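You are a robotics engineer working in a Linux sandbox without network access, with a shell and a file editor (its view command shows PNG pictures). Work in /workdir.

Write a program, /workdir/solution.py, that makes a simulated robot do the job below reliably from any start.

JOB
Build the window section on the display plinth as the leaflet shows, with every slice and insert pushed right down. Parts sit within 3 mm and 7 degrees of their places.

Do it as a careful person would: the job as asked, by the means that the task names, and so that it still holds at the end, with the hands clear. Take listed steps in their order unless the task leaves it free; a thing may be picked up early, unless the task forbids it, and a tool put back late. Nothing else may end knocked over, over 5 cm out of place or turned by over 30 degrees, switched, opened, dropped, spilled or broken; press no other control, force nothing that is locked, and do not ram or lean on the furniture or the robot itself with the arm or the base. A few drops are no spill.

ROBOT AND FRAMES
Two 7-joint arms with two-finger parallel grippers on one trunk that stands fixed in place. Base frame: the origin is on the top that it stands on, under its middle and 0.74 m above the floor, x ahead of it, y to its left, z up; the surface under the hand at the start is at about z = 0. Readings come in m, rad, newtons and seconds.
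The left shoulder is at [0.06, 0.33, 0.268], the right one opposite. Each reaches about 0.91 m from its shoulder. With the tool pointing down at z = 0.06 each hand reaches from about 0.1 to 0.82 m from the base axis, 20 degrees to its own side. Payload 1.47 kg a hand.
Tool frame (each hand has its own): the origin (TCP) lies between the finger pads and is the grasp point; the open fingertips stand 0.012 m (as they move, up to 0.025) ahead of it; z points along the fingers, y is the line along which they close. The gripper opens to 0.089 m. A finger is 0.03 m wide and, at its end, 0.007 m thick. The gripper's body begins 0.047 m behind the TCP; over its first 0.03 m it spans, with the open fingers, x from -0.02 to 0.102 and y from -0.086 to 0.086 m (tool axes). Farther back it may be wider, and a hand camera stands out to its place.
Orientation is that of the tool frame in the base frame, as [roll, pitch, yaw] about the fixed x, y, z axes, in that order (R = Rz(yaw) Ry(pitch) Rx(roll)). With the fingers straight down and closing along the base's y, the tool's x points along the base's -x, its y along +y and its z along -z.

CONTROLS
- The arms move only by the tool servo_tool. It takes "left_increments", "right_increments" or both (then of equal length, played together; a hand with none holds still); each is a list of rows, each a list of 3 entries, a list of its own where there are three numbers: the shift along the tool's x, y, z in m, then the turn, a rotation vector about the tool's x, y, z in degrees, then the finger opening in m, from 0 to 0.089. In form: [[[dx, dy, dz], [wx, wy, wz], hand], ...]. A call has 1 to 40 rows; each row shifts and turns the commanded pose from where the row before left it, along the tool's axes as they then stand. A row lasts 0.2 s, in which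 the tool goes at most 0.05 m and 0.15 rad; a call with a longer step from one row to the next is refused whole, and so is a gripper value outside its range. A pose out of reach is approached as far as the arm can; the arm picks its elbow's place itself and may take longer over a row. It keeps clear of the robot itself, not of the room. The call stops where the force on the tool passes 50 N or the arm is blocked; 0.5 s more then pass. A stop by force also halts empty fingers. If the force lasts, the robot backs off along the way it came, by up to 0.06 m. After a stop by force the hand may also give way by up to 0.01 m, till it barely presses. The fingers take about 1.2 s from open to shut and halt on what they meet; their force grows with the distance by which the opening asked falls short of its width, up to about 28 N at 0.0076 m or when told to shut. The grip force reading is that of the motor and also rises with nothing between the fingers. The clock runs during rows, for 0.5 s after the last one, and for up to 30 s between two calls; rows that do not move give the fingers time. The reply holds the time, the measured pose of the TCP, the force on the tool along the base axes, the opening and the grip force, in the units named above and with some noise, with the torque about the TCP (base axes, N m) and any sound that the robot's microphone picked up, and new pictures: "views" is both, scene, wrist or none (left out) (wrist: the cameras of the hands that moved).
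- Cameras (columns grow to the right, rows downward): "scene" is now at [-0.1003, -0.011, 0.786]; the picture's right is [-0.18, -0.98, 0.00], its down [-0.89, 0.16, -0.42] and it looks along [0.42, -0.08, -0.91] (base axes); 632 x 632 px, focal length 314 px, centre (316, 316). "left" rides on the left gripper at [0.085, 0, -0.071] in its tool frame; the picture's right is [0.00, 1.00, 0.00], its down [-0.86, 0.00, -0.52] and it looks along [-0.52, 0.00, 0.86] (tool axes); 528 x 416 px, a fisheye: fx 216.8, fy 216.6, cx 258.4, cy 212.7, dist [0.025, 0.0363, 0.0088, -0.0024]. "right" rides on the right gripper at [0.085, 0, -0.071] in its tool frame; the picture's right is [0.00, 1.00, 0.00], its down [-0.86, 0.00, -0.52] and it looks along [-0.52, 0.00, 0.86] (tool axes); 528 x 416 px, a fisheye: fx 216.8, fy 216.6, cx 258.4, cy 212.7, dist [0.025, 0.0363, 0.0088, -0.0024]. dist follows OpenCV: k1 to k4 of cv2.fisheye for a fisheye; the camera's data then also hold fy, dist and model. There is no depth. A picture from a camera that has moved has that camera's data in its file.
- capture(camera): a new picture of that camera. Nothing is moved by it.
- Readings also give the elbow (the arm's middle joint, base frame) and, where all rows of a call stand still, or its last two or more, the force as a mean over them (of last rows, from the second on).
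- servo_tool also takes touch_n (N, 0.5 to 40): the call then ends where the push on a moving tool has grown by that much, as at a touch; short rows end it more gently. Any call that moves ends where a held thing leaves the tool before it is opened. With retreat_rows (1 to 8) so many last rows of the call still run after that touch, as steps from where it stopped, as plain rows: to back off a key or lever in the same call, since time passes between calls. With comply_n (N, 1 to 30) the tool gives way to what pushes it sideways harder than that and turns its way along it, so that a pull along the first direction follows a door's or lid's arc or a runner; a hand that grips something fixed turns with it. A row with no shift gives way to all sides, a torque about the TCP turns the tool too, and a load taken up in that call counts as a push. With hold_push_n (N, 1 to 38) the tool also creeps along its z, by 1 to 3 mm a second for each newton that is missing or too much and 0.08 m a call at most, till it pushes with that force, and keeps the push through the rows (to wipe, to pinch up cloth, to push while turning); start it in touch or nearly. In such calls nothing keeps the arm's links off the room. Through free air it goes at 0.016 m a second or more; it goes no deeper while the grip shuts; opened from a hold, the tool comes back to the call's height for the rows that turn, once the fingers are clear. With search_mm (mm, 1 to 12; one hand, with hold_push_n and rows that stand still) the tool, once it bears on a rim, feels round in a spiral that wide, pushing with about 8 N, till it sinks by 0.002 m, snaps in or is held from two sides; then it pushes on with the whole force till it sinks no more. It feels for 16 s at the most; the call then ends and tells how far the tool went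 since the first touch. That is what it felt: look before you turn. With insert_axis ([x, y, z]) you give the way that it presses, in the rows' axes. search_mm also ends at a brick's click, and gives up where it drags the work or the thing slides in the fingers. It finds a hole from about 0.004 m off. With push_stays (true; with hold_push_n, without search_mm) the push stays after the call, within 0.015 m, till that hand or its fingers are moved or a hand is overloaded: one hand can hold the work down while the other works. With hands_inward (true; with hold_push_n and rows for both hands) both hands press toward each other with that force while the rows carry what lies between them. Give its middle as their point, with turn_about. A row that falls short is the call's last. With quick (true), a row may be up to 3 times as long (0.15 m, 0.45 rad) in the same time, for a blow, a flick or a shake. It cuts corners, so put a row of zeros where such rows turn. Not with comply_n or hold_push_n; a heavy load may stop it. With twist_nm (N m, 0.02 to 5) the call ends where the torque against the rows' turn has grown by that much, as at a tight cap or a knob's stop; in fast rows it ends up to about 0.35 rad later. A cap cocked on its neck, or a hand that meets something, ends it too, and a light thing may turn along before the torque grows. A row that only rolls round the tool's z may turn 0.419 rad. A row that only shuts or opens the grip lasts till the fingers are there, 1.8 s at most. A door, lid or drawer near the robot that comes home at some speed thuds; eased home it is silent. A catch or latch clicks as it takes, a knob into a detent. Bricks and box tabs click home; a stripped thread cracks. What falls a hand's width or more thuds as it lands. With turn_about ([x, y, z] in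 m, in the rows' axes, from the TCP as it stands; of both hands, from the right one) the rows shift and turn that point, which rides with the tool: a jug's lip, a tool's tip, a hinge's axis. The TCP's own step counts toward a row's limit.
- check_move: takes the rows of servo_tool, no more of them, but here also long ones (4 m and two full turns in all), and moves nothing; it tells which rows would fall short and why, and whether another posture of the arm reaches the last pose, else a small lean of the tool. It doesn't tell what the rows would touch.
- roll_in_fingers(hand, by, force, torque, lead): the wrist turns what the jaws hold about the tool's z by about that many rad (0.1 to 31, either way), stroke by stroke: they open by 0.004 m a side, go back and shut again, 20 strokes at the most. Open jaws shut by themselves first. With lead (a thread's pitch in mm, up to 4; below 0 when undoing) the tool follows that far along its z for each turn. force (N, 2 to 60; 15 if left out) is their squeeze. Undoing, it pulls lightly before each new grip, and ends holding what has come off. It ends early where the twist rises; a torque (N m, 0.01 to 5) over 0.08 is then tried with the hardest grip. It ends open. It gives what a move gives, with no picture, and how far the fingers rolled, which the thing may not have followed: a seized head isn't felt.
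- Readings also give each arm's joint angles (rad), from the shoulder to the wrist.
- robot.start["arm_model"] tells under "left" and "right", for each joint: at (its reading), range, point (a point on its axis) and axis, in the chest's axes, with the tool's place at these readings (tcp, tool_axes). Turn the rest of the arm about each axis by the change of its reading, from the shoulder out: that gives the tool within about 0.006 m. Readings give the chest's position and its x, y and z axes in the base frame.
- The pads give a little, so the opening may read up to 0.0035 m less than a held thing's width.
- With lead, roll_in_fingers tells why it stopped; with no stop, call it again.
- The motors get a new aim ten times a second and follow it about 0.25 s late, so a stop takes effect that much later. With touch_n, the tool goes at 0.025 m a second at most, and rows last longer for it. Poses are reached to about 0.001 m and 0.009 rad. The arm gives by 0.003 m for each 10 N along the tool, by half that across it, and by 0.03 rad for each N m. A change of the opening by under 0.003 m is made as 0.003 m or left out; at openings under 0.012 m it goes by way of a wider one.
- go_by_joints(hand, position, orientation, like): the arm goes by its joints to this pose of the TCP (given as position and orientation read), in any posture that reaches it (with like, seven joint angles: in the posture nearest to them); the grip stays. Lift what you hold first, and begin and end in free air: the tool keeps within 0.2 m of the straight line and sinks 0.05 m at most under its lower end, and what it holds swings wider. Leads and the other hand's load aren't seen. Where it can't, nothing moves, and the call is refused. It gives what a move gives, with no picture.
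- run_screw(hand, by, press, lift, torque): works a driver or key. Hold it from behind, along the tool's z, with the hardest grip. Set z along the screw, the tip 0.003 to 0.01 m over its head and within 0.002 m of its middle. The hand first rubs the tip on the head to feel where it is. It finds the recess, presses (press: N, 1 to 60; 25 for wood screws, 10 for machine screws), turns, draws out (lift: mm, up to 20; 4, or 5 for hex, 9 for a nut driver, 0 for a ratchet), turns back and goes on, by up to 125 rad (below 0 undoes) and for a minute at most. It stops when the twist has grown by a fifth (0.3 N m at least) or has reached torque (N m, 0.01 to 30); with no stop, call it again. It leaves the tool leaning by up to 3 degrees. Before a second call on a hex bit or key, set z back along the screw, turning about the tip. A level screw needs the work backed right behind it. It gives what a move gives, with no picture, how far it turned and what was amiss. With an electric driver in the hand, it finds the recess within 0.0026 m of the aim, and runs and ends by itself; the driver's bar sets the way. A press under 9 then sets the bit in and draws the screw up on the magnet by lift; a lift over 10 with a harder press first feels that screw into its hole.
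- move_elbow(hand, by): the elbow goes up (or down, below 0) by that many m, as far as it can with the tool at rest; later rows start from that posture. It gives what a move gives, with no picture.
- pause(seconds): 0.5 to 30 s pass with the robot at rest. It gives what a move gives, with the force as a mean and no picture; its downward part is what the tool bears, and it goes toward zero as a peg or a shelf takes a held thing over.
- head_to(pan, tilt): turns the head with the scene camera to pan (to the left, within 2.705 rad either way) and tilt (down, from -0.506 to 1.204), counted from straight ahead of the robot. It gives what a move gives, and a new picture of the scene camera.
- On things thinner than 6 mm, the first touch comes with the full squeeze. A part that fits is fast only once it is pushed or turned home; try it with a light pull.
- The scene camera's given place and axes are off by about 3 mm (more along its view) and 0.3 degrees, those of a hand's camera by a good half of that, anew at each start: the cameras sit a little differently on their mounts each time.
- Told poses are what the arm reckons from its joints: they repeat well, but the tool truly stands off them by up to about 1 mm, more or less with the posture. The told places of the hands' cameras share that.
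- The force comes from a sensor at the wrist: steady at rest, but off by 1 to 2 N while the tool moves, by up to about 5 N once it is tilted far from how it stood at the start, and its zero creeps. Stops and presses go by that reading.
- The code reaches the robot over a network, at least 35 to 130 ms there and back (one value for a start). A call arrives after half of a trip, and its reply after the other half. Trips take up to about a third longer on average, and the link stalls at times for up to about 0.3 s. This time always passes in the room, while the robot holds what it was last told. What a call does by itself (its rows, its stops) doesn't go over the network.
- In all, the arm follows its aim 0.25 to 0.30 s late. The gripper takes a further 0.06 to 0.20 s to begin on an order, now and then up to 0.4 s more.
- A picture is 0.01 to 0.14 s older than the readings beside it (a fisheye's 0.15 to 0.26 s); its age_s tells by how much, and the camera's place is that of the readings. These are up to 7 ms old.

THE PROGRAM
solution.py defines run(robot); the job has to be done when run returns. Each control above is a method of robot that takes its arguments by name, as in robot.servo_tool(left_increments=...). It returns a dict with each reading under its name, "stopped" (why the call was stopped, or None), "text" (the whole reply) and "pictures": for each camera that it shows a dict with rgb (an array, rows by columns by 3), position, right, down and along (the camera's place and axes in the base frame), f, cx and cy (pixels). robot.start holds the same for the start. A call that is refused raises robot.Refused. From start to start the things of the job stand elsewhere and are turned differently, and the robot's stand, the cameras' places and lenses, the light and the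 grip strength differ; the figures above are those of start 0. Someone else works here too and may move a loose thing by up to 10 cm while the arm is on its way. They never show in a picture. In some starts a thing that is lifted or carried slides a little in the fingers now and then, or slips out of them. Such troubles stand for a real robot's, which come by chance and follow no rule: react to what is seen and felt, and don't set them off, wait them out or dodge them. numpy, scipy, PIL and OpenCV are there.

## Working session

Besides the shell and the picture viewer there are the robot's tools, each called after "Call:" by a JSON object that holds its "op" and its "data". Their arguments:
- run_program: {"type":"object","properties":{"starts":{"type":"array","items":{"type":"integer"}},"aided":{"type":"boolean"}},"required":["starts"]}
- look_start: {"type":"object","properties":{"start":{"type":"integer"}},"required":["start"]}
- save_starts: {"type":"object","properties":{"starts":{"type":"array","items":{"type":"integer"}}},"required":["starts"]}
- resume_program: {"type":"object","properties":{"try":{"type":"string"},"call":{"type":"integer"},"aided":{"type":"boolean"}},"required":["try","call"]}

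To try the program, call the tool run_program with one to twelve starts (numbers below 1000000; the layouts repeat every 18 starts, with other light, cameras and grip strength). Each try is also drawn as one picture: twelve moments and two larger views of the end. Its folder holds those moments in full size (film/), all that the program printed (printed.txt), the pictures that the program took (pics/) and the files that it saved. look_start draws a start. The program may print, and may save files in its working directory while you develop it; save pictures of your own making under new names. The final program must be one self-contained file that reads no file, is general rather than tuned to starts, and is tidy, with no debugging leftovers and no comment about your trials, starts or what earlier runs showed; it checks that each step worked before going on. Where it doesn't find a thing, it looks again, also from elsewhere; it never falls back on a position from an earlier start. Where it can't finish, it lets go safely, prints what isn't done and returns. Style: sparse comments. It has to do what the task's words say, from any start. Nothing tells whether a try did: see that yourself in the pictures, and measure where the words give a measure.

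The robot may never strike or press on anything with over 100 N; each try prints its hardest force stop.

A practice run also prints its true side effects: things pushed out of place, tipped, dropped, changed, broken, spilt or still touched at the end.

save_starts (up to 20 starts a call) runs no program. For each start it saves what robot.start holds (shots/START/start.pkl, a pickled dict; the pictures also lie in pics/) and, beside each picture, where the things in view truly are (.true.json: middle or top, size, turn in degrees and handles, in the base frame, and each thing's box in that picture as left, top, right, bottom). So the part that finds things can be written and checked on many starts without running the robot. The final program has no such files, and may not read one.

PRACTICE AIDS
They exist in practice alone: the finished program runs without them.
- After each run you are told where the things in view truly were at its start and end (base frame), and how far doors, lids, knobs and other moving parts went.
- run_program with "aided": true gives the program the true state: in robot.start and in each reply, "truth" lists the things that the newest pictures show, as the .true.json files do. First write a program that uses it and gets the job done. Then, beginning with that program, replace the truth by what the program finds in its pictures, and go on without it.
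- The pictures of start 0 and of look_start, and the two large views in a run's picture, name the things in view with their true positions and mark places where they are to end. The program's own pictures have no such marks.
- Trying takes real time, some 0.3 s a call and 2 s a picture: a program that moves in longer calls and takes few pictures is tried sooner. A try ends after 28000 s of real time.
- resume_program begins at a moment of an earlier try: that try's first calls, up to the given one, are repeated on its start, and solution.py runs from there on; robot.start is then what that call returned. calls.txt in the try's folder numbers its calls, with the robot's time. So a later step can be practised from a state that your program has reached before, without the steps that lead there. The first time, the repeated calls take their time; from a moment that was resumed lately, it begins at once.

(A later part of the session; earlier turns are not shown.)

```bash
cd /workdir/dev; cat parts.py; cat vision.py
```

```text
# ---------------------------------------------------------------- the things of the job

def profile(height, outer, holes, boxes, gaskets=()):
    shape = Shape(height, 'white').rim(outer, foot=True).loft([(outer, 0), (outer, height)], skip=gaskets, top=False)
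    for hole in holes:
        shape.rim(hole, HOLE, foot=True)
    for box in boxes:
        shape.box(*box)
    return shape.sample()


def bar(width, depth, height, colour, bevel, wall=None):
    def ring(k):
        return rectangle(k - width / 2, width / 2 - k, k - depth / 2, depth / 2 - k)

    shape = Shape(height, colour, turns=4 if width == depth else 2)
    shape.loft([(ring(bevel), 0), (ring(0), 3), (ring(0), height - 3), (ring(bevel), height)])
    if wall:
        shape.rim(ring(wall), HOLE, foot=True)
    return shape.box(-width / 2, width / 2, -depth / 2, depth / 2).sample()


def glazing_unit():
    outer = rectangle(-35, 35, -14, 14)
    shape = Shape(75, 'white').rim(rectangle(-35, 35, 10, 14), foot=True).rim(rectangle(-35, 35, -14, -10), foot=True)
    shape.rim(rectangle(-30, -22, -10, 10), skip=(0, 2), foot=True).loft([(outer, 0), (outer, 75)], top=False)
    shape.strip((-35, 10), (-35, -10)).strip((-22, -10), (-22, 10))
    for y, way in [(10, -1), (-10, 1)]:
        shape.strip(*[(-30, y), (-22, y)][::way]).strip(*[(-2, 1.4 * y), (24, 1.4 * y)][::way], 26.5, 48.5)
    return shape.box(-35, 35, -14, 14).marked('pink', -2, 24, 13, 15, 26.5, 48.5).sample()


def plinth_pegs():
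    shape = Shape(30, 'red')
    for x0, x1, y0, y1 in [(-103.25, -82.25, -35, -9), (-74.25, -27.25, -3, 9.5), (-12.2, 28.8, -17, -6.5),
                           (36.6, 44.8, -67.45, -52.05), (77, 107.75, -42.45, -23.5)]:
        foot, top = rectangle(x0, x1, y0, y1), rectangle(x0 + 2.5, x1 - 2.5, y0 + 2.5, y1 - 2.5)
        shape.loft([(foot, 18), (foot, 26.2), (top, 30)]).rim(top).box(x0, x1, y0, y1, 18, 27)
    return shape.box(109.5, 115.5, -47, -19, 18, 31).sample()


SHAPES = {
    'cill': profile(
        40, [(-11.5, -64.5), (16.5, -64.5), (16.5, 5.5), (10.5, 5.5), (-0.6, 61.3), (-2.6, 64.5), (-16.4, 64.5),
             (-16.4, 60.4), (-11.5, 59.5)],
        [rectangle(-8.5, 13.5, -61.5, -45.5), rectangle(-8.5, 13.5, -43, -16), rectangle(-8.5, 13.5, -13.5, 2.5),
         [(-8.5, 5.5), (7.5, 5.5), (3, 28.5), (-8.5, 28.5)], [(-8.5, 31), (2.4, 31), (-2.8, 57.5), (-8.5, 57.5)]],
        [(-11.5, 16.5, -64.5, 5.5), (-11.5, 8, 5.5, 33), (-11.5, 2.5, 33, 64.5), (-16.5, -11.5, 59.5, 64.5)],
    ).marked('white', -11.5, 12.5, -64.5, 64.5, 0, 40),
    'frame': profile(
        50, [(-37, -35), (17, -35), (17, 21), (37, 21), (37, 27), (29, 35), (-37, 35)],
        [rectangle(-34, 14, 18.5, 32), rectangle(-34, -20.5, -16, 16), rectangle(-18, 14, -16, 16),
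         rectangle(-34, 14, -32, -18.5), [(17, 24), (34, 24), (34, 26), (28, 32), (17, 32)]],
        [(-37, 17, -35, 35), (17, 35, 21, 33)], gaskets=(2,)),
    'sash': profile(
        60, [(-39, -34), (23, -34), (23, 20), (43, 20), (43, 25), (34, 34), (-25, 34), (-25, -22), (-43, -22),
             (-43, -30)],
        [rectangle(-22, 20, 19.5, 31), rectangle(-22, 20, -16, 17), rectangle(-22, 20, -31, -18.5),
         rectangle(-39.4, -25, -31, -25), [(23, 23), (40, 23), (40, 24), (33, 31), (23, 31)]],
        [(-25, 23, -34, 34), (23, 41, 20, 32), (-42, -25, -34, -22)], gaskets=(2, 7)),
    'square steel': bar(31, 31, 74, 'steel', 1.2, wall=1.8),
    'wide steel': bar(41, 32, 84, 'steel', 1.2, wall=1.8),
    'yellow foam': bar(47, 12, 70, 'yellow', 1.4),
    'green foam': bar(41, 11.5, 80, 'green', 1.4),
    'glazing': glazing_unit(),
    'bridge': bar(5, 28, 94, 'blue', 1.5),
    'bead': profile(90, [(-10, -11.2), (5, -11.2), (10, -2.2), (10, 11.2), (-10, 11.2)],
                    [rectangle(-7, 2.1, -8.2, 8.2)], [(-10, 10, -11.2, 11.2)]).strip((9.7, 12), (3.2, 12)).sample(),
    'plinth': plinth_pegs(),
    'holder': bar(124, 62, 22, 'wood', 0.1),
    'leaflet': Shape(0, 'white').rim(rectangle(-210, 210, 0, 300)).box(-210, 210, 0, 300, -100, 0).sample(8 * MM),
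}
DECK, SLOT = 18 * MM, 5 * MM
SLAB = [np.array([[-x, -y, 0], [x, y, z]]) * MM for x, y, z in [(125, 90, 18), (88, 107, 12), (141, 63, 12)]]
SLOPE = pose(R=rot(EX * 62 * DEG))
SLOTS = {'yellow foam': flat(-42 * MM, 0, 90 * DEG, SLOT), 'green foam': flat(0, 0, 90 * DEG, SLOT),
         'bridge': flat(40 * MM, 0, 0, SLOT)}

# The leaflet's steps in order: what locates the part, and its place on that (mm).
SEATS = {
    'cill': ('plinth', -95.25, 7.5),
    'frame': ('plinth', -40.75, -22.0),
    'sash': ('plinth', 9.3, -37.0),
    'square steel': ('frame', -2.0, 0.0),
    'wide steel': ('sash', -1.0, 0.5),
    'yellow foam': ('frame', -10.0, -25.25),
    'green foam': ('sash', -1.0, -24.75),
    'glazing': ('plinth', 74.0, -33.0),
    'bridge': ('plinth', 35.7, -33.0),
    'bead': ('plinth', 43.15, -59.75),
}


# ---------------------------------------------------------------- finding things

IN_HAND = [0.5 * MM, 0.3 * MM, 2 * MM, 0.3 * DEG, 2 * DEG, 0.3 * DEG]


def weigh(d, w, reach):
    return w / (1 + (d / (0.35 * reach)) ** 2) ** 2 / 0.6 ** 2


def fit(views, shape, T, sigma, reaches=(5, 3, 2, 1.5), frame=None, blockers=()):
    """Pose near T that matches the pictures, with the share of edges seen there and their number.

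    sigma is the doubt in T: three shifts and three turns along and about the axes of frame."""
    frame = pose(T[:3, 3]) if frame is None else frame
    A, pivot = frame[:3, :3], frame[:3, 3]
    prior, x, moved = 1 / np.asarray(sigma) ** 2, np.zeros(6), T
    for reach in reaches:
        say, P, g, d, w = (np.concatenate(k) for k in zip(*(measure(v, shape, moved, reach, blockers) for v in views)))
        if len(d) < 12:
            return T, 0.0, 0
        J = np.hstack([g @ A, np.cross(P - pivot - A @ x[:3], g) @ A])
        step = np.zeros(6)
        for scale in (2.0, 1.4, 1.0):
            W = say * weigh(d - J @ step, w, reach * scale)
            step = np.linalg.solve(J.T @ (J * W[:, None]) + np.diag(prior), J.T @ (W * d) - prior * x)
        x += step
        moved = frame @ pose(x[:3], rot(x[3:])) @ inv(frame) @ T
    agree = np.minimum(w / 0.45, 1) * np.exp(-((d - J @ step) / 0.8) ** 2)
    return moved, float(agree.mean()), len(d)


def slide(down, tilt, forward=0.0):
    return pose((forward, 0, down), rot(EY * tilt))


def in_hand(view, shape, tool, held, blockers):
    """The part's pose in the tool's frame; it was held there last, and may have slid down or swung since."""
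    best, shape = (0.35, held), shape.shaded()
    for down, tilt in [(0, 0), *itertools.product((2, 5, 8), (-6, -3, 0, 3, 6))]:
        guess = tool @ slide(down * MM, tilt * DEG) @ held
        T, share, _ = fit([view], shape, guess, IN_HAND, (3, 2, 1.5), tool, blockers)
        best = max(best, (share + 0.06 * (down == 0), inv(tool) @ T), key=lambda found: found[0])
    return best[1]


def edge_on(view, shape, tool, held):
    """As in_hand for a thin part: its corners must explain the sharp steps in the strip between the fingers."""
    eye, angles = apply(inv(tool), view.T[:3, 3]), np.arange(15, 85, 0.1) * DEG
    strip = eye * (1, 0, 1) + 0.11 * np.column_stack([-np.cos(angles), 0 * angles, np.sin(angles)])
    light = sum(view.read(view.light, view.project(apply(tool, strip + EY * k * MM))) for k in (-0.3, 0.3)) / 2
    slope, true = (np.linalg.norm(ndimage.gaussian_filter1d(values, 1.5, 0, 1), axis=1)
                   for values in (light ** (1 / GAMMA), light))
    peaks, about = signal.find_peaks(slope, prominence=1.0, wlen=15)
    steps = angles[[k - 2 + np.argmax(true[k - 2:k + 3]) if k > 1 else k for k in peaks]]
    sharp = about['prominences'] / (about['prominences'] + 4)

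    P, R = apply(held, shape.points), held[:3, :3]
    facing = np.maximum(*((normal @ R.T * (eye - P)).sum(1) for normal in (shape.n1, shape.n2))) > 0
    x, _, z = P[facing & (np.abs(shape.tangent @ R[1]) > 0.9) & (np.abs(P[:, 1]) < 1.2 * MM)].T
    slides = np.mgrid[-3:10:0.3, -10:10:0.2, -1:1.1:0.5].reshape(3, -1, 1)
    down, tilt, forward = slides * np.array([MM, DEG, MM])[:, None, None]
    seen = np.arctan2(z * np.cos(tilt) - x * np.sin(tilt) + down - eye[2],
                      eye[0] - x * np.cos(tilt) - z * np.sin(tilt) - forward)
    met = np.exp(-(np.abs(seen[..., None] - steps).min(1) / (0.35 * DEG)) ** 2)
    inside = (steps > seen.min(1, keepdims=True)) & (steps < seen.max(1, keepdims=True))
    far = (slides[..., 0].T ** 2) @ [1, 2, 10]
    score = (met - inside * (1 - met)) @ sharp + 0.3 * np.exp(-far / 8) - far / 300
    k = np.argmax(score)
    return slide(down[k, 0], tilt[k, 0], forward[k, 0]) @ held


def calibrate(views, T):
    """Fit the views' shared camera mount, in place, together with the plinth's pose."""
    mount, shape = views[0].camera.mount, SHAPES['plinth']
    prior = 1 / np.array([3 * MM] * 3 + [0.3 * DEG] * 3 + [0.02, 0.02, 0.1 * MM, 0.02 * DEG, 0.02 * DEG, 0.1]) ** 2
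    x = np.zeros(12)
    x[:6] = np.r_[mount[:3, 3], rotvec(mount[:3, :3])]
    for reach in (9, 7, 5, 3, 2, 1.5, 1.5):
        H, b = np.diag(prior), -prior * x
        for v in views:
            say, P, g, d, w = measure(v, shape, T, reach)
            W, C = say * weigh(d, w, reach), v.T
            J = np.hstack([-g @ C[:3, :3], -np.cross(P - C[:3, 3], g) @ C[:3, :3], g, np.cross(P - T[:3, 3], g)])
            H, b = H + J.T @ (J * W[:, None]), b + J.T @ (W * d)
        step = np.linalg.solve(H, b)
        x += step
        mount[:] = pose(x[:3], rot(x[3:6]))
        T = pose(T[:3, 3] + step[6:9], rot(step[9:]) @ T[:3, :3])
    return T


def plan_view(views, colour, levels, lo, hi, cell):
    """Over each cell of the bench: how far the colour fills all levels, or with no colour the slope of brightness."""
    P = np.stack([grid(lo, hi, cell, z) for z in levels])
    total, weight = 0, 0
    for v in views:
        maps = v.project(P).astype(np.float32)

        def seen(image):
            return np.min([cv2.remap(image, uv, None, cv2.INTER_LINEAR) for uv in maps], 0)

        ray = v.T[:3, 3] - P[-1]
        w = (seen(v.clear) * ray[..., 2] / np.linalg.norm(ray, axis=-1) ** 3 * v.focal[0] ** 2)[..., None]
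        if colour:
            value = seen(likeness(cv2.GaussianBlur(v.rgb, (0, 0), 0.7), colour))[..., None]
        else:
            image = cv2.GaussianBlur(seen(v.rgb.mean(2)), (0, 0), 0.7 * MM / cell)
            g = np.stack(np.gradient(image, cell / MM)[::-1], -1)
            value = g / np.sqrt((g ** 2).sum(-1, keepdims=True) + 5.0 ** 2)
        total, weight = total + value * w, weight + w
    return (total / (weight + 2e4)).astype(np.float32)


def footprint(things, origin, size, cell):
    mask = np.zeros(size, np.uint8)
    for T, boxes in things:
        for box in boxes:
            at = (apply(T, corners(box))[:, :2] - origin) / cell
            cv2.fillConvexPoly(mask, cv2.convexHull((at * 16).round().astype(np.int32)), 1, shift=4)
    return mask


def stamps(shape, T, half, cell, filled):
    """The patterns that plan_view shows of the shape at T: its footprint against each side, or its top's edges."""
    if filled:
        mask = footprint([(T, shape.boxes)], -half * cell, (2 * half + 1, 2 * half + 1), cell)
        gap = ndimage.distance_transform_edt(1 - mask) * cell
        y, x = np.indices(mask.shape) - half
        quarter = (np.arctan2(y, x) - math.atan2(T[1, :3].sum(), T[0, :3].sum())) // (math.pi / 2) % 4
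        sides = [(gap > 1.6 * MM) & (gap < 6.1 * MM) & (quarter == k) for k in range(4)]
        return [(mask / mask.sum() - side / max(side.sum(), 1)).astype(np.float32) for side in sides]
    top = (shape.kind != OUTLINE) & (shape.n1 @ T[2, :3] > 0.9)
    inward, at = -shape.n2[top] @ T[:2, :3].T, apply(T, shape.points[top])[:, :2] / cell + half
    out, corner = np.zeros((2 * half + 1, 2 * half + 1, 2), np.float32), np.floor(at).astype(int)
    for step in ((0, 0), (0, 1), (1, 0), (1, 1)):
        k = corner + step
        np.add.at(out, (k[:, 1], k[:, 0]), inward * np.prod(1 - np.abs(at - k), axis=1)[:, None])
    return [out / int(top.sum())]


def candidates(views, shape, lo, hi, taken=(), cell=1.5 * MM, count=4, base=0.0):
    """The likeliest poses of the shape standing in a rectangle of the bench."""
    radius, foot = np.linalg.norm(shape.points[:, :2], axis=1).max(), shape.points[:, 2].min()
    half = int((radius + 7 * MM) / cell) + 1
    filled = shape.colour not in ('white', 'steel')
    levels = base + foot + (shape.height - foot) * np.array([0.1, 0.5, 0.9] if filled else [1.0])
    field = plan_view(views, filled and shape.colour, levels, np.add(lo, -half * cell), np.add(hi, half * cell), cell)
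    span = 2 * math.pi / shape.turns
    best, turn = -1.0, 0.0
    for yaw in np.linspace(0, span, math.ceil(span / min(10 * DEG, 2.2 * cell / radius)), endpoint=False):
        patterns = stamps(shape, flat(0, 0, yaw), half, cell, filled)
        score = np.sort([cv2.matchTemplate(field, p, cv2.TM_CCORR) for p in patterns], 0)[:2].mean(0)
        best, turn = np.maximum(best, score), np.where(score > best, yaw, turn)
    best[footprint(taken, lo, best.shape, cell) > 0] = -1
    found = []
    for _ in range(count):
        i, j = np.unravel_index(np.argmax(best), best.shape)
        found.append((float(best[i, j]), flat(lo[0] + j * cell, lo[1] + i * cell, turn[i, j], base)))
        cv2.circle(best, (int(j), int(i)), int(0.02 / cell), -1.0, -1)
    return found


def colour_cloud(views, colour, lo, hi, cell, taken):
    """For each small cube over the bench, indexed z, y, x: how far all views see the colour there."""
    P = np.stack([grid(lo, hi, cell, z) for z in np.arange(0, 0.15, cell)])
    total, weight = 0, 0.5
    for v in views:
        uv = v.project(P).astype(np.float32).reshape(-1, P.shape[2], 2)
        like, clear = (cv2.remap(image.astype(np.float32), uv, None, cv2.INTER_LINEAR)
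                       for image in (likeness(cv2.GaussianBlur(v.rgb, (0, 0), 0.7), colour), v.clear))
        total, weight = total + like * clear, weight + clear
    cloud = (total / weight).reshape(P.shape[:3]) ** 2
    for T, boxes in taken:
        Q = apply(inv(T), P)
        for low, high in boxes:
            cloud[((Q > low - MM) & (Q < high + MM)).all(-1)] = 0
    return cloud


def look_alikes(shape, T):
    """T and the other poses in which the shape fills about the same room."""
    box = shape.mark[1] if shape.mark and shape.mark[0] == shape.colour else shape.boxes[0]
    size, middle = box[1] - box[0], pose(box.mean(0))
    turns = [R for R in Rotation.create_group('O').as_matrix() if np.all(np.abs(R) @ size < 1.3 * size)]
    return [T @ middle @ pose(R=R) @ inv(middle) for R in sorted(turns, key=lambda R: -R.trace())]


def tumbled(views, shape, lo, hi, taken, count=3):
    """Groups of likely poses of the shape lying anyhow in a rectangle of the bench."""
    colour, box = shape.mark or (shape.colour, shape.boxes[0])
    cell, half = max(3 * MM, np.prod(hi - lo) ** 0.5 / 190), (box[1] - box[0]) / 2
    cloud = colour_cloud(views, colour, lo, hi, cell, taken)
    lattice = np.array([k for k in itertools.product((-1, -0.4, 0.4, 1), repeat=3) if np.abs(k).max() == 1])
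    points = np.vstack([lattice * (half - 1 * MM), lattice * half + np.trunc(lattice) * 5 * MM])
    signs, rng = np.repeat([1, -0.7], len(lattice)) / len(lattice), np.random.default_rng(0)
    blobs, found = ndimage.gaussian_filter(cloud, np.median(half) / 2 / cell), []
    for _ in range(count):
        seed = np.array(np.unravel_index(np.argmax(blobs), blobs.shape)[::-1]) * cell
        at, turn = np.tile(seed, (1500, 1)), Rotation.random(1500, rng)
        for spread in np.geomspace(1, 0.06, 20):
            at = at + rng.normal(0, 9 * MM * spread, at.shape)
            turn = Rotation.from_rotvec(rng.normal(0, 0.3 * spread, at.shape)) * turn
            cubes = (at[:, :, None] + turn.as_matrix() @ points.T) / cell
            score = ndimage.map_coordinates(cloud, cubes.swapaxes(0, 1)[::-1], order=1) @ signs
            keep = np.repeat(np.argsort(-score)[:60], 15)
            at, turn = at[keep], turn[keep]
        T, margin = pose(at[0], turn[0].as_matrix()), np.array([[-0.02], [0.02]])
        used = [(T, [box - box.mean(0) + margin]), (pose(seed), [margin * np.ones(3)])]
        blobs[:, footprint(used, 0, blobs.shape[1:], cell) > 0] = -1
        T = shifted(T, np.r_[lo, 0])
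        if colour == shape.colour:
            found.append((score.max(), look_alikes(shape, T @ pose(-box.mean(0)))))
        else:
            turns = [rot(EZ * yaw * DEG) @ rot(EX * tilt * DEG) for yaw in range(0, 360, 15) for tilt in (0, 90, 180)]
            found.append((score.max(), [pose(T[:3, 3], R) @ pose(-box.mean(0)) for R in turns]))
    return [poses for score, poses in found if score >= 0.5 * max(0, *(f[0] for f in found))]


def leaflet_in(view):
    """The pose in which the leaflet's border best parts light from dark."""
    shape, shifts = SHAPES['leaflet'], grid((0.25, -0.45), (0.75, 0.3), 0.012).reshape(-1, 1, 3)
    image, found = cv2.GaussianBlur(view.rgb.min(2), (0, 0), 1.5), []
    for yaw in np.arange(-114, -65, 4) * DEG:
        T = flat(0, 0, yaw) @ SLOPE
        inner, outer = (view.read(image, view.project(apply(T, (shape.points + shape.n2 * k)[::4]) + shifts))
                        for k in (-8 * MM, 10 * MM))
        score = np.clip(inner - outer, -20, 50).mean((1, 2))
        found.append((score.max(), shifted(T, shifts[np.argmax(score), 0])))
    return max(found, key=lambda f: f[0])[1]
```

```bash
cd /workdir/dev; cat arm.py; cat plan.py
```

```text
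# ---------------------------------------------------------------- the arms

DOWN = np.diag([-1.0, 1.0, -1.0])
WIDEST = 0.089
BODY = [np.array(b) for b in ([[-0.022, -0.086, -0.08], [0.022, 0.086, -0.05]],
                              [[-0.022, -0.036, -0.11], [0.104, 0.036, -0.047]],
                              [[-0.05, -0.05, -0.3], [0.05, 0.05, -0.08]])]


def tool_at(p, yaw=0.0, lean=0.0):
    """The tool pointing down; a positive lean lowers the camera's side."""
    return pose(p, rot(EZ * yaw) @ rot(-EY * lean) @ DOWN)


def heading(T):
    return math.atan2(-T[0, 1], T[1, 1])


def tip_ahead(gap):
    """The fingers swing on 55 mm links, so their tips advance as they close."""
    return math.sqrt(0.055 ** 2 - (gap / 2 - 0.009) ** 2) - 0.030


def finger_boxes(gap):
    tip, y = tip_ahead(gap), gap / 2
    boxes = []
    for x, y0, y1, z0, z1 in [(0.015, y, y + 0.008, tip - 0.032, tip), (0.016, y, y + 0.02, tip - 0.048, tip - 0.032),
                              (0.02, y, y + 0.042, -0.08, tip - 0.048)]:
        boxes += [np.array([[-x, y0, z0], [x, y1, z1]]), np.array([[-x, -y1, z0], [x, -y0, z1]])]
    return boxes


def hand_boxes(gap):
    return finger_boxes(gap) + BODY


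def solids(things):
    """Middles, axes and half sizes of the boxes of things given as (pose, boxes)."""
    rows = [(apply(T, box.mean(0)), T[:3, :3].T, (box[1] - box[0]) / 2) for T, boxes in things for box in boxes]
    return [np.array(column) for column in zip(*rows)]


def clearance(first, second):
    """A lower bound on the distance between two sets of solids, below zero where they overlap."""
    (a, A, ha), (b, B, hb) = first, second
    A, B = np.broadcast_arrays(A[:, None], B[None])
    across = np.cross(A[:, :, :, None], B[:, :, None]).reshape(len(a), len(b), 9, 3)
    axes = unit(np.concatenate([A, B, across + 1e-6 * EZ], 2))
    apart = np.abs(np.einsum('ijkx,ijx->ijk', axes, b[None] - a[:, None]))
    apart -= np.einsum('ijkn,in->ijk', np.abs(axes @ A.swapaxes(2, 3)), ha)
    apart -= np.einsum('ijkn,jn->ijk', np.abs(axes @ B.swapaxes(2, 3)), hb)
    return float(apart.max(2).min())


def legs(start, stops, shift, turn, ease=False):
    """Poses along stops given as (pose, unwrapped heading), at most shift and turn apart."""
    out = []
    for (A, a), (B, b) in zip([start, *stops], stops):
        Sa, Sb = rot(-EZ * a) @ A[:3, :3], rot(-EZ * b) @ B[:3, :3]
        swing, d = rotvec(Sa.T @ Sb), B[:3, 3] - A[:3, 3]
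        n = max(1, math.ceil(np.linalg.norm(d) / shift), math.ceil((abs(b - a) + np.linalg.norm(swing)) / turn))
        steps = np.array([0.5] + [1.0] * (n - 1) + [0.5]) if ease and n > 1 else np.ones(n)
        for s in np.cumsum(steps) / steps.sum():
            out.append(pose(A[:3, 3] + d * s, rot(EZ * (a + (b - a) * s)) @ Sa @ rot(swing * s)))
    return out


class Arm:
    """One arm; aim is its commanded pose and turn the unwrapped heading of that."""

    def __init__(self, robot, side, state):
        self.robot, self.side, self.state = robot, side, state
        self.sign = 1 if side == 'left' else -1
        self.camera, self.plinth, self.zero = Camera(), None, np.zeros(6)
        self.opening = self.gap
        self.aim = self.T
        self.turn = heading(self.aim)

    def reading(self, name):
        return self.state[f'{self.side}_{name}']

    @property
    def T(self):
        return pose(self.reading('position'), Rotation.from_euler('xyz', self.reading('orientation')).as_matrix())

    @property
    def gap(self):
        return self.reading('finger_gap')

    @property
    def wrench(self):
        return np.r_[self.reading('contact_force'), self.reading('torque')] - self.zero

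    def tare(self):
        self.send([self.aim] * 3)
        self.zero += self.wrench

    def near(self, T):
        return T, self.turn + wrap(heading(T) - self.turn)

    def rows(self, poses):
        rows = []
        for A, B in zip([self.aim, *poses], poses):
            step = inv(A) @ B
            rows.append([step[:3, 3].tolist(), (rotvec(step[:3, :3]) / DEG).tolist(), float(self.opening)])
        return {f'{self.side}_increments': rows}

    def reaches(self, stops):
        poses = legs((self.aim, self.turn), stops, 0.12, 0.6)
        if len(poses) > 40:
            poses = legs((self.aim, self.turn), stops, 0.5, 1.5)
        try:
            return 'short' not in self.robot.check_move(**self.rows(poses))['text']
        except self.robot.Refused:
            return False

    def send(self, poses, **options):
        """Play the poses; tells whether the tool got there unhindered."""
        self.state.update(self.robot.servo_tool(**self.rows(poses), **{'views': 'none', **options}))
        passed = min(range(len(poses)), key=lambda k: np.linalg.norm((poses[k] - self.T) @ [0.1, 0, 0, 1]))
        give = (5 + 0.8 * np.linalg.norm(self.wrench[:3])) * MM
        arrived = not self.state['stopped'] and np.linalg.norm(self.T[:3, 3] - poses[-1][:3, 3]) < give
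        for T in poses if arrived else poses[:passed + 1]:
            self.turn += wrap(heading(T) - self.turn)
        self.aim = poses[-1]
        if not arrived:
            self.aim, self.turn = self.near(self.T)
        return arrived

    def follow(self, stops, speed=1.0, **options):
        poses = legs((self.aim, self.turn), stops, 0.045 * speed, 0.14 * min(1.0, 1.3 * speed), ease=True)
        return all(self.send(poses[k:k + 40], **options) for k in range(0, len(poses), 40))

    def move(self, T, speed=1.0, **options):
        return self.follow([self.near(T)], speed, **options)

    def settle(self, T, speed=0.5):
        """Move to T in free air and take out what is left of the error, down to the arm's own steps."""
        for _ in range(3):
            if not self.move(T, speed):
                return False
            shift, twist = self.T[:3, 3] - T[:3, 3], rotvec(self.T[:3, :3] @ T[:3, :3].T)
            shift, twist = shift * (np.abs(shift) > 0.65 * MM), twist * (np.abs(twist) > 0.4 * DEG)
            if not shift.any() and not twist.any():
                break
            self.aim = pose(T[:3, 3] + shift, rot(twist) @ T[:3, :3])
        return True

    def creep(self, goal):
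        """Step down to goal, steering against the arm's give and yielding to side forces.

        Yields the height left, the force and the torque after each step."""
        slack, force, stride = np.zeros(2), np.zeros(3), 3 * MM
        for _ in range(70):
            step = goal[:3, 3] - self.T[:3, 3]
            if step[2] > -0.5 * MM:
                break
            if force[2] > 2:
                slack = np.clip(slack + 0.5 * (force[:2] * 0.25 * MM - step[:2] - slack), -2.5 * MM, 2.5 * MM)
                step[:2] = 0.8 * (step[:2] + slack) + force[:2] * 0.12 * MM
            else:
                step[:2] = (step[:2] + slack) * (np.abs(step[:2] + slack) > 0.55 * MM)
            step[2] = np.clip(step[2], -stride, -1 * MM)
            end = shifted(self.aim, step)
            if not self.send([shifted(self.aim, step / 2)] + [end] * 3):
                break
            before, (force, torque) = force, np.split(self.wrench, 2)
            stride = 4.5 * MM if force[2] > 8 and abs(force[2] - before[2]) < 1.5 else 2.5 * MM
            yield self.T[2, 3] - goal[2, 3], force, torque

    def relax(self):
        """Take the load off by letting the aim come to where the tool is."""
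        self.move(self.T, 0.1)

    def rise(self, by):
        T = raised(self.aim, by)
        any(self.move(T, 0.3) for _ in range(3))

    def grip(self, opening):
        self.opening = float(np.clip(opening, 0, WIDEST))
        self.send([self.aim])

    def look(self):
        self.send([self.aim], views='wrist')
        return View(self.state['pictures'][self.side], self.camera, (self.T, finger_boxes(self.gap)))

    def home(self):
        """Take the parking place in the usual posture, from which the wrist can turn either way."""
        self.move(raised(self.aim, max(0, 0.36 - self.aim[2, 3])))
        T = tool_at((0.30, self.sign * 0.52, 0.36), self.sign * math.pi / 2)
        angles = Rotation.from_matrix(T[:3, :3]).as_euler('xyz').tolist()
        self.state.update(self.robot.go_by_joints(hand=self.side, position=T[:3, 3].tolist(), orientation=angles,
                                                  like=[0.35, -0.8, -0.7, 2.3, -0.55, 1.5, -1.7]))
        self.aim = self.T
        self.turn = heading(self.aim)


# ---------------------------------------------------------------- planning

# Where the fingers take each part: pad middle x, y, closing direction (degrees), width, depth of the tips, opening.
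GRIPS = {
    'cill': [(2.5, -13, 0, 28, 22, 20), (2.5, -42, 0, 28, 22, 20)],
    'frame': [(-10, 0, 90, 70, 22, 62), (-10, -4, 0, 54, 22, 46)],
    'sash': [(4, 0, 90, 68, 22, 60), (-1, -1, 0, 48, 22, 40)],
    'square steel': [(0, 0, 90, 31, 20, 0), (0, 0, 0, 31, 20, 0)],
    'wide steel': [(0, 0, 90, 32, 20, 0), (0, 0, 0, 41, 20, 0)],
    'yellow foam': [(0, 0, 90, 12, 20, 0), (0, 0, 0, 47, 20, 39)],
    'green foam': [(0, 0, 90, 11.5, 19, 0), (0, 0, 0, 41, 20, 33)],
    'glazing': [(-3, 0, 90, 28, 22, 25), (0, 0, 0, 70, 22, 67)],
    'bridge': [(0, 0, 0, 5, 16, 0), (0, 0, 90, 28, 12, 0)],
    'bead': [(0, -6, 0, 20, 16, 12), (-2, 0.5, 90, 23, 20, 15)],
}
BENCH = (np.eye(4), [np.array([[-1, -1, -0.1], [1, 1, 0]])])
POSTS = [(flat(x, y, k * math.pi / 4), [np.array([[-r, -0.42 * r, 0], [r, 0.42 * r, top]])]) for k in range(4)
         for x, y, r, top in [(0, 0, 0.045, 0.9), (0.06, 0.33, 0.06, 0.35), (0.06, -0.33, 0.06, 0.35)]]
POST_SOLIDS = solids(POSTS)


def heights(T, boxes):
    z = [apply(T, corners(box))[:, 2] for box in boxes]
    return np.min(z), np.max(z)


def upright(T):
    return T[2, 2] > math.cos(12 * DEG)


def posture(arm, T):
    """T with its heading wound into the wrist's range, and how awkward it is for the arm."""
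    wrist = (T[:3, 3] - 0.247 * T[:3, 2])[:2]
    own, other = wrist - (0.06, arm.sign * 0.33), wrist - (0.06, -arm.sign * 0.33)
    middle = arm.sign * 2.85 + 0.7 * math.atan2(own[1], own[0])
    off = wrap(heading(T) - middle)
    tight = [0.2 - np.hypot(*own), np.hypot(*own) - 0.6, 0.13 - np.hypot(*wrist), 0.3 - np.hypot(*other)]
    lean = np.interp(math.atan2(-T[2, 0], -T[2, 2]) / DEG, [-70, -60, -45, -30, -15, 0, 15, 30, 50, 60],
                     [99, 2.5, 1.3, 0.7, 0.3, 0, 0.7, 2.0, 2.5, 99])
    cost = (off / math.pi) ** 6 + 25 * sum(max(0, t) for t in tight) + lean + 8 * T[2, 1] ** 2
    return (T, middle + off), cost


def routes(start, goal, room, cruise, load=()):
    """Clear ways from start to goal, both (pose, heading), that go up over everything on the bench."""
    def body(T):
        return [(T, hand_boxes(0.06))] + [(T @ held, boxes) for held, boxes in load]

    def above(T, turn):
        return raised(T, max(0, cruise - min(heights(*thing)[0] for thing in body(T)))), turn

    def clear(T):
        if load and clearance(solids(body(T)[1:]), POST_SOLIDS) < 0:
            return False
        return clearance(solids(body(T)), room) > 6 * MM

    def cramped(T):
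        x, y = (T[:3, 3] - 0.247 * T[:3, 2])[:2]
        return min(np.hypot(x - 0.06, abs(y) - 0.33), np.hypot(T[0, 3] - 0.06, abs(T[1, 3]) - 0.33), x + 0.08) < 0.2

    a, b = above(*start), above(*goal)
    ways = [[b], *([(pose((x, T[1, 3], T[2, 3] + z), T[:3, :3]), turn) for T, turn in (a, b)] + [b]
                   for x, z in [(0.32, 0), (0.26, 0), (0.26, 0.12)])]
    if np.hypot(*(a[0] - b[0])[:2, 3]) + 0.1 * abs(a[1] - b[1]) > 0.13 and any(map(cramped, legs(a, [b], 0.04, 0.4))):
        ways = ways[1:] + ways[:1]
    for stops in ways:
        if all(map(clear, legs(a, stops, 0.03, 0.25))):
            yield [a, *stops, goal]


class Grasp:
    """A way to hold the part that is at T: G is the tool's pose in the part's frame."""

    def __init__(self, shape, T, grip, flip, lean, by_foot):
        x, y, direction, width, depth, opening = grip
        self.shape, self.width, self.opening, self.thin = shape, width * MM, opening * MM, width < 13
        self.wide = min(WIDEST, self.width + (11 if self.thin else 16) * MM)
        G = tool_at((x * MM, y * MM, 0), (direction - 90 + flip) * DEG, lean * DEG)
        G = G @ pose((0, 0, 0.01 - tip_ahead(self.width)))
        tips = shape.height - (depth + (8 if upright(T) else 24) * abs(math.sin(lean * DEG))) * MM
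        self.start, self.G = T, raised(G, tips - heights(G, finger_boxes(self.width))[0])
        if by_foot:
            middle = pose((x * MM, y * MM, shape.height / 2))
            self.G = middle @ pose(R=rot(G[:3, 1] * math.pi)) @ inv(middle) @ self.G

    def room(self, T, others):
        return min(clearance(solids([(T @ self.G, hand_boxes(gap))]), others) for gap in (self.width, self.wide))

    def back_off(self, others):
        """Hold the part higher up, as far as the bench and its neighbours demand; tells how far."""
        for lift in np.arange(0, 25, 0.5) * MM:
            if self.room(raised(self.start, lift), others) > 1.2 * MM:
                self.G = inv(self.start) @ raised(self.start @ self.G, lift)
                return lift
        return None

    def holds(self):
        """Whether the pads meet the part and nothing else of the hand does."""
        part, tip = solids([(np.eye(4), self.shape.boxes)]), tip_ahead(self.width)
        pad = np.array([[-0.015, -0.05, tip - 0.03], [0.015, 0.05, tip]])
        body, fingers, pads = (clearance(solids([(self.G, boxes)]), part)
                               for boxes in (BODY, finger_boxes(self.wide), [pad]))
        return body > 3 * MM and fingers > 0 and pads < -2.5 * MM

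    def over(self, T):
        """The tool's pose with the whole hand clear above the part at T."""
        top, tips = heights(T, self.shape.boxes)[1], heights(T @ self.G, hand_boxes(self.wide))[0]
        return raised(T @ self.G, top + 0.015 - tips)

    def short(self, T, others):
        """How far above T the part has to be let go for the fingers to stay clear."""
        for lift in np.arange(0, 36) * MM:
            if clearance(solids([(raised(T @ self.G, lift), hand_boxes(self.width + 4 * MM))]), others) > 1 * MM:
                return lift
        return None

    def laid(self, side):
        """The part's pose lying on the bench, turned over about the line between the pads."""
        T = pose(R=rot(self.G[:3, 1] * side * math.pi / 2))
        return shifted(T, -self.shape.middle(T) * (1, 1, 0) - EZ * heights(T, self.shape.boxes)[0])
```

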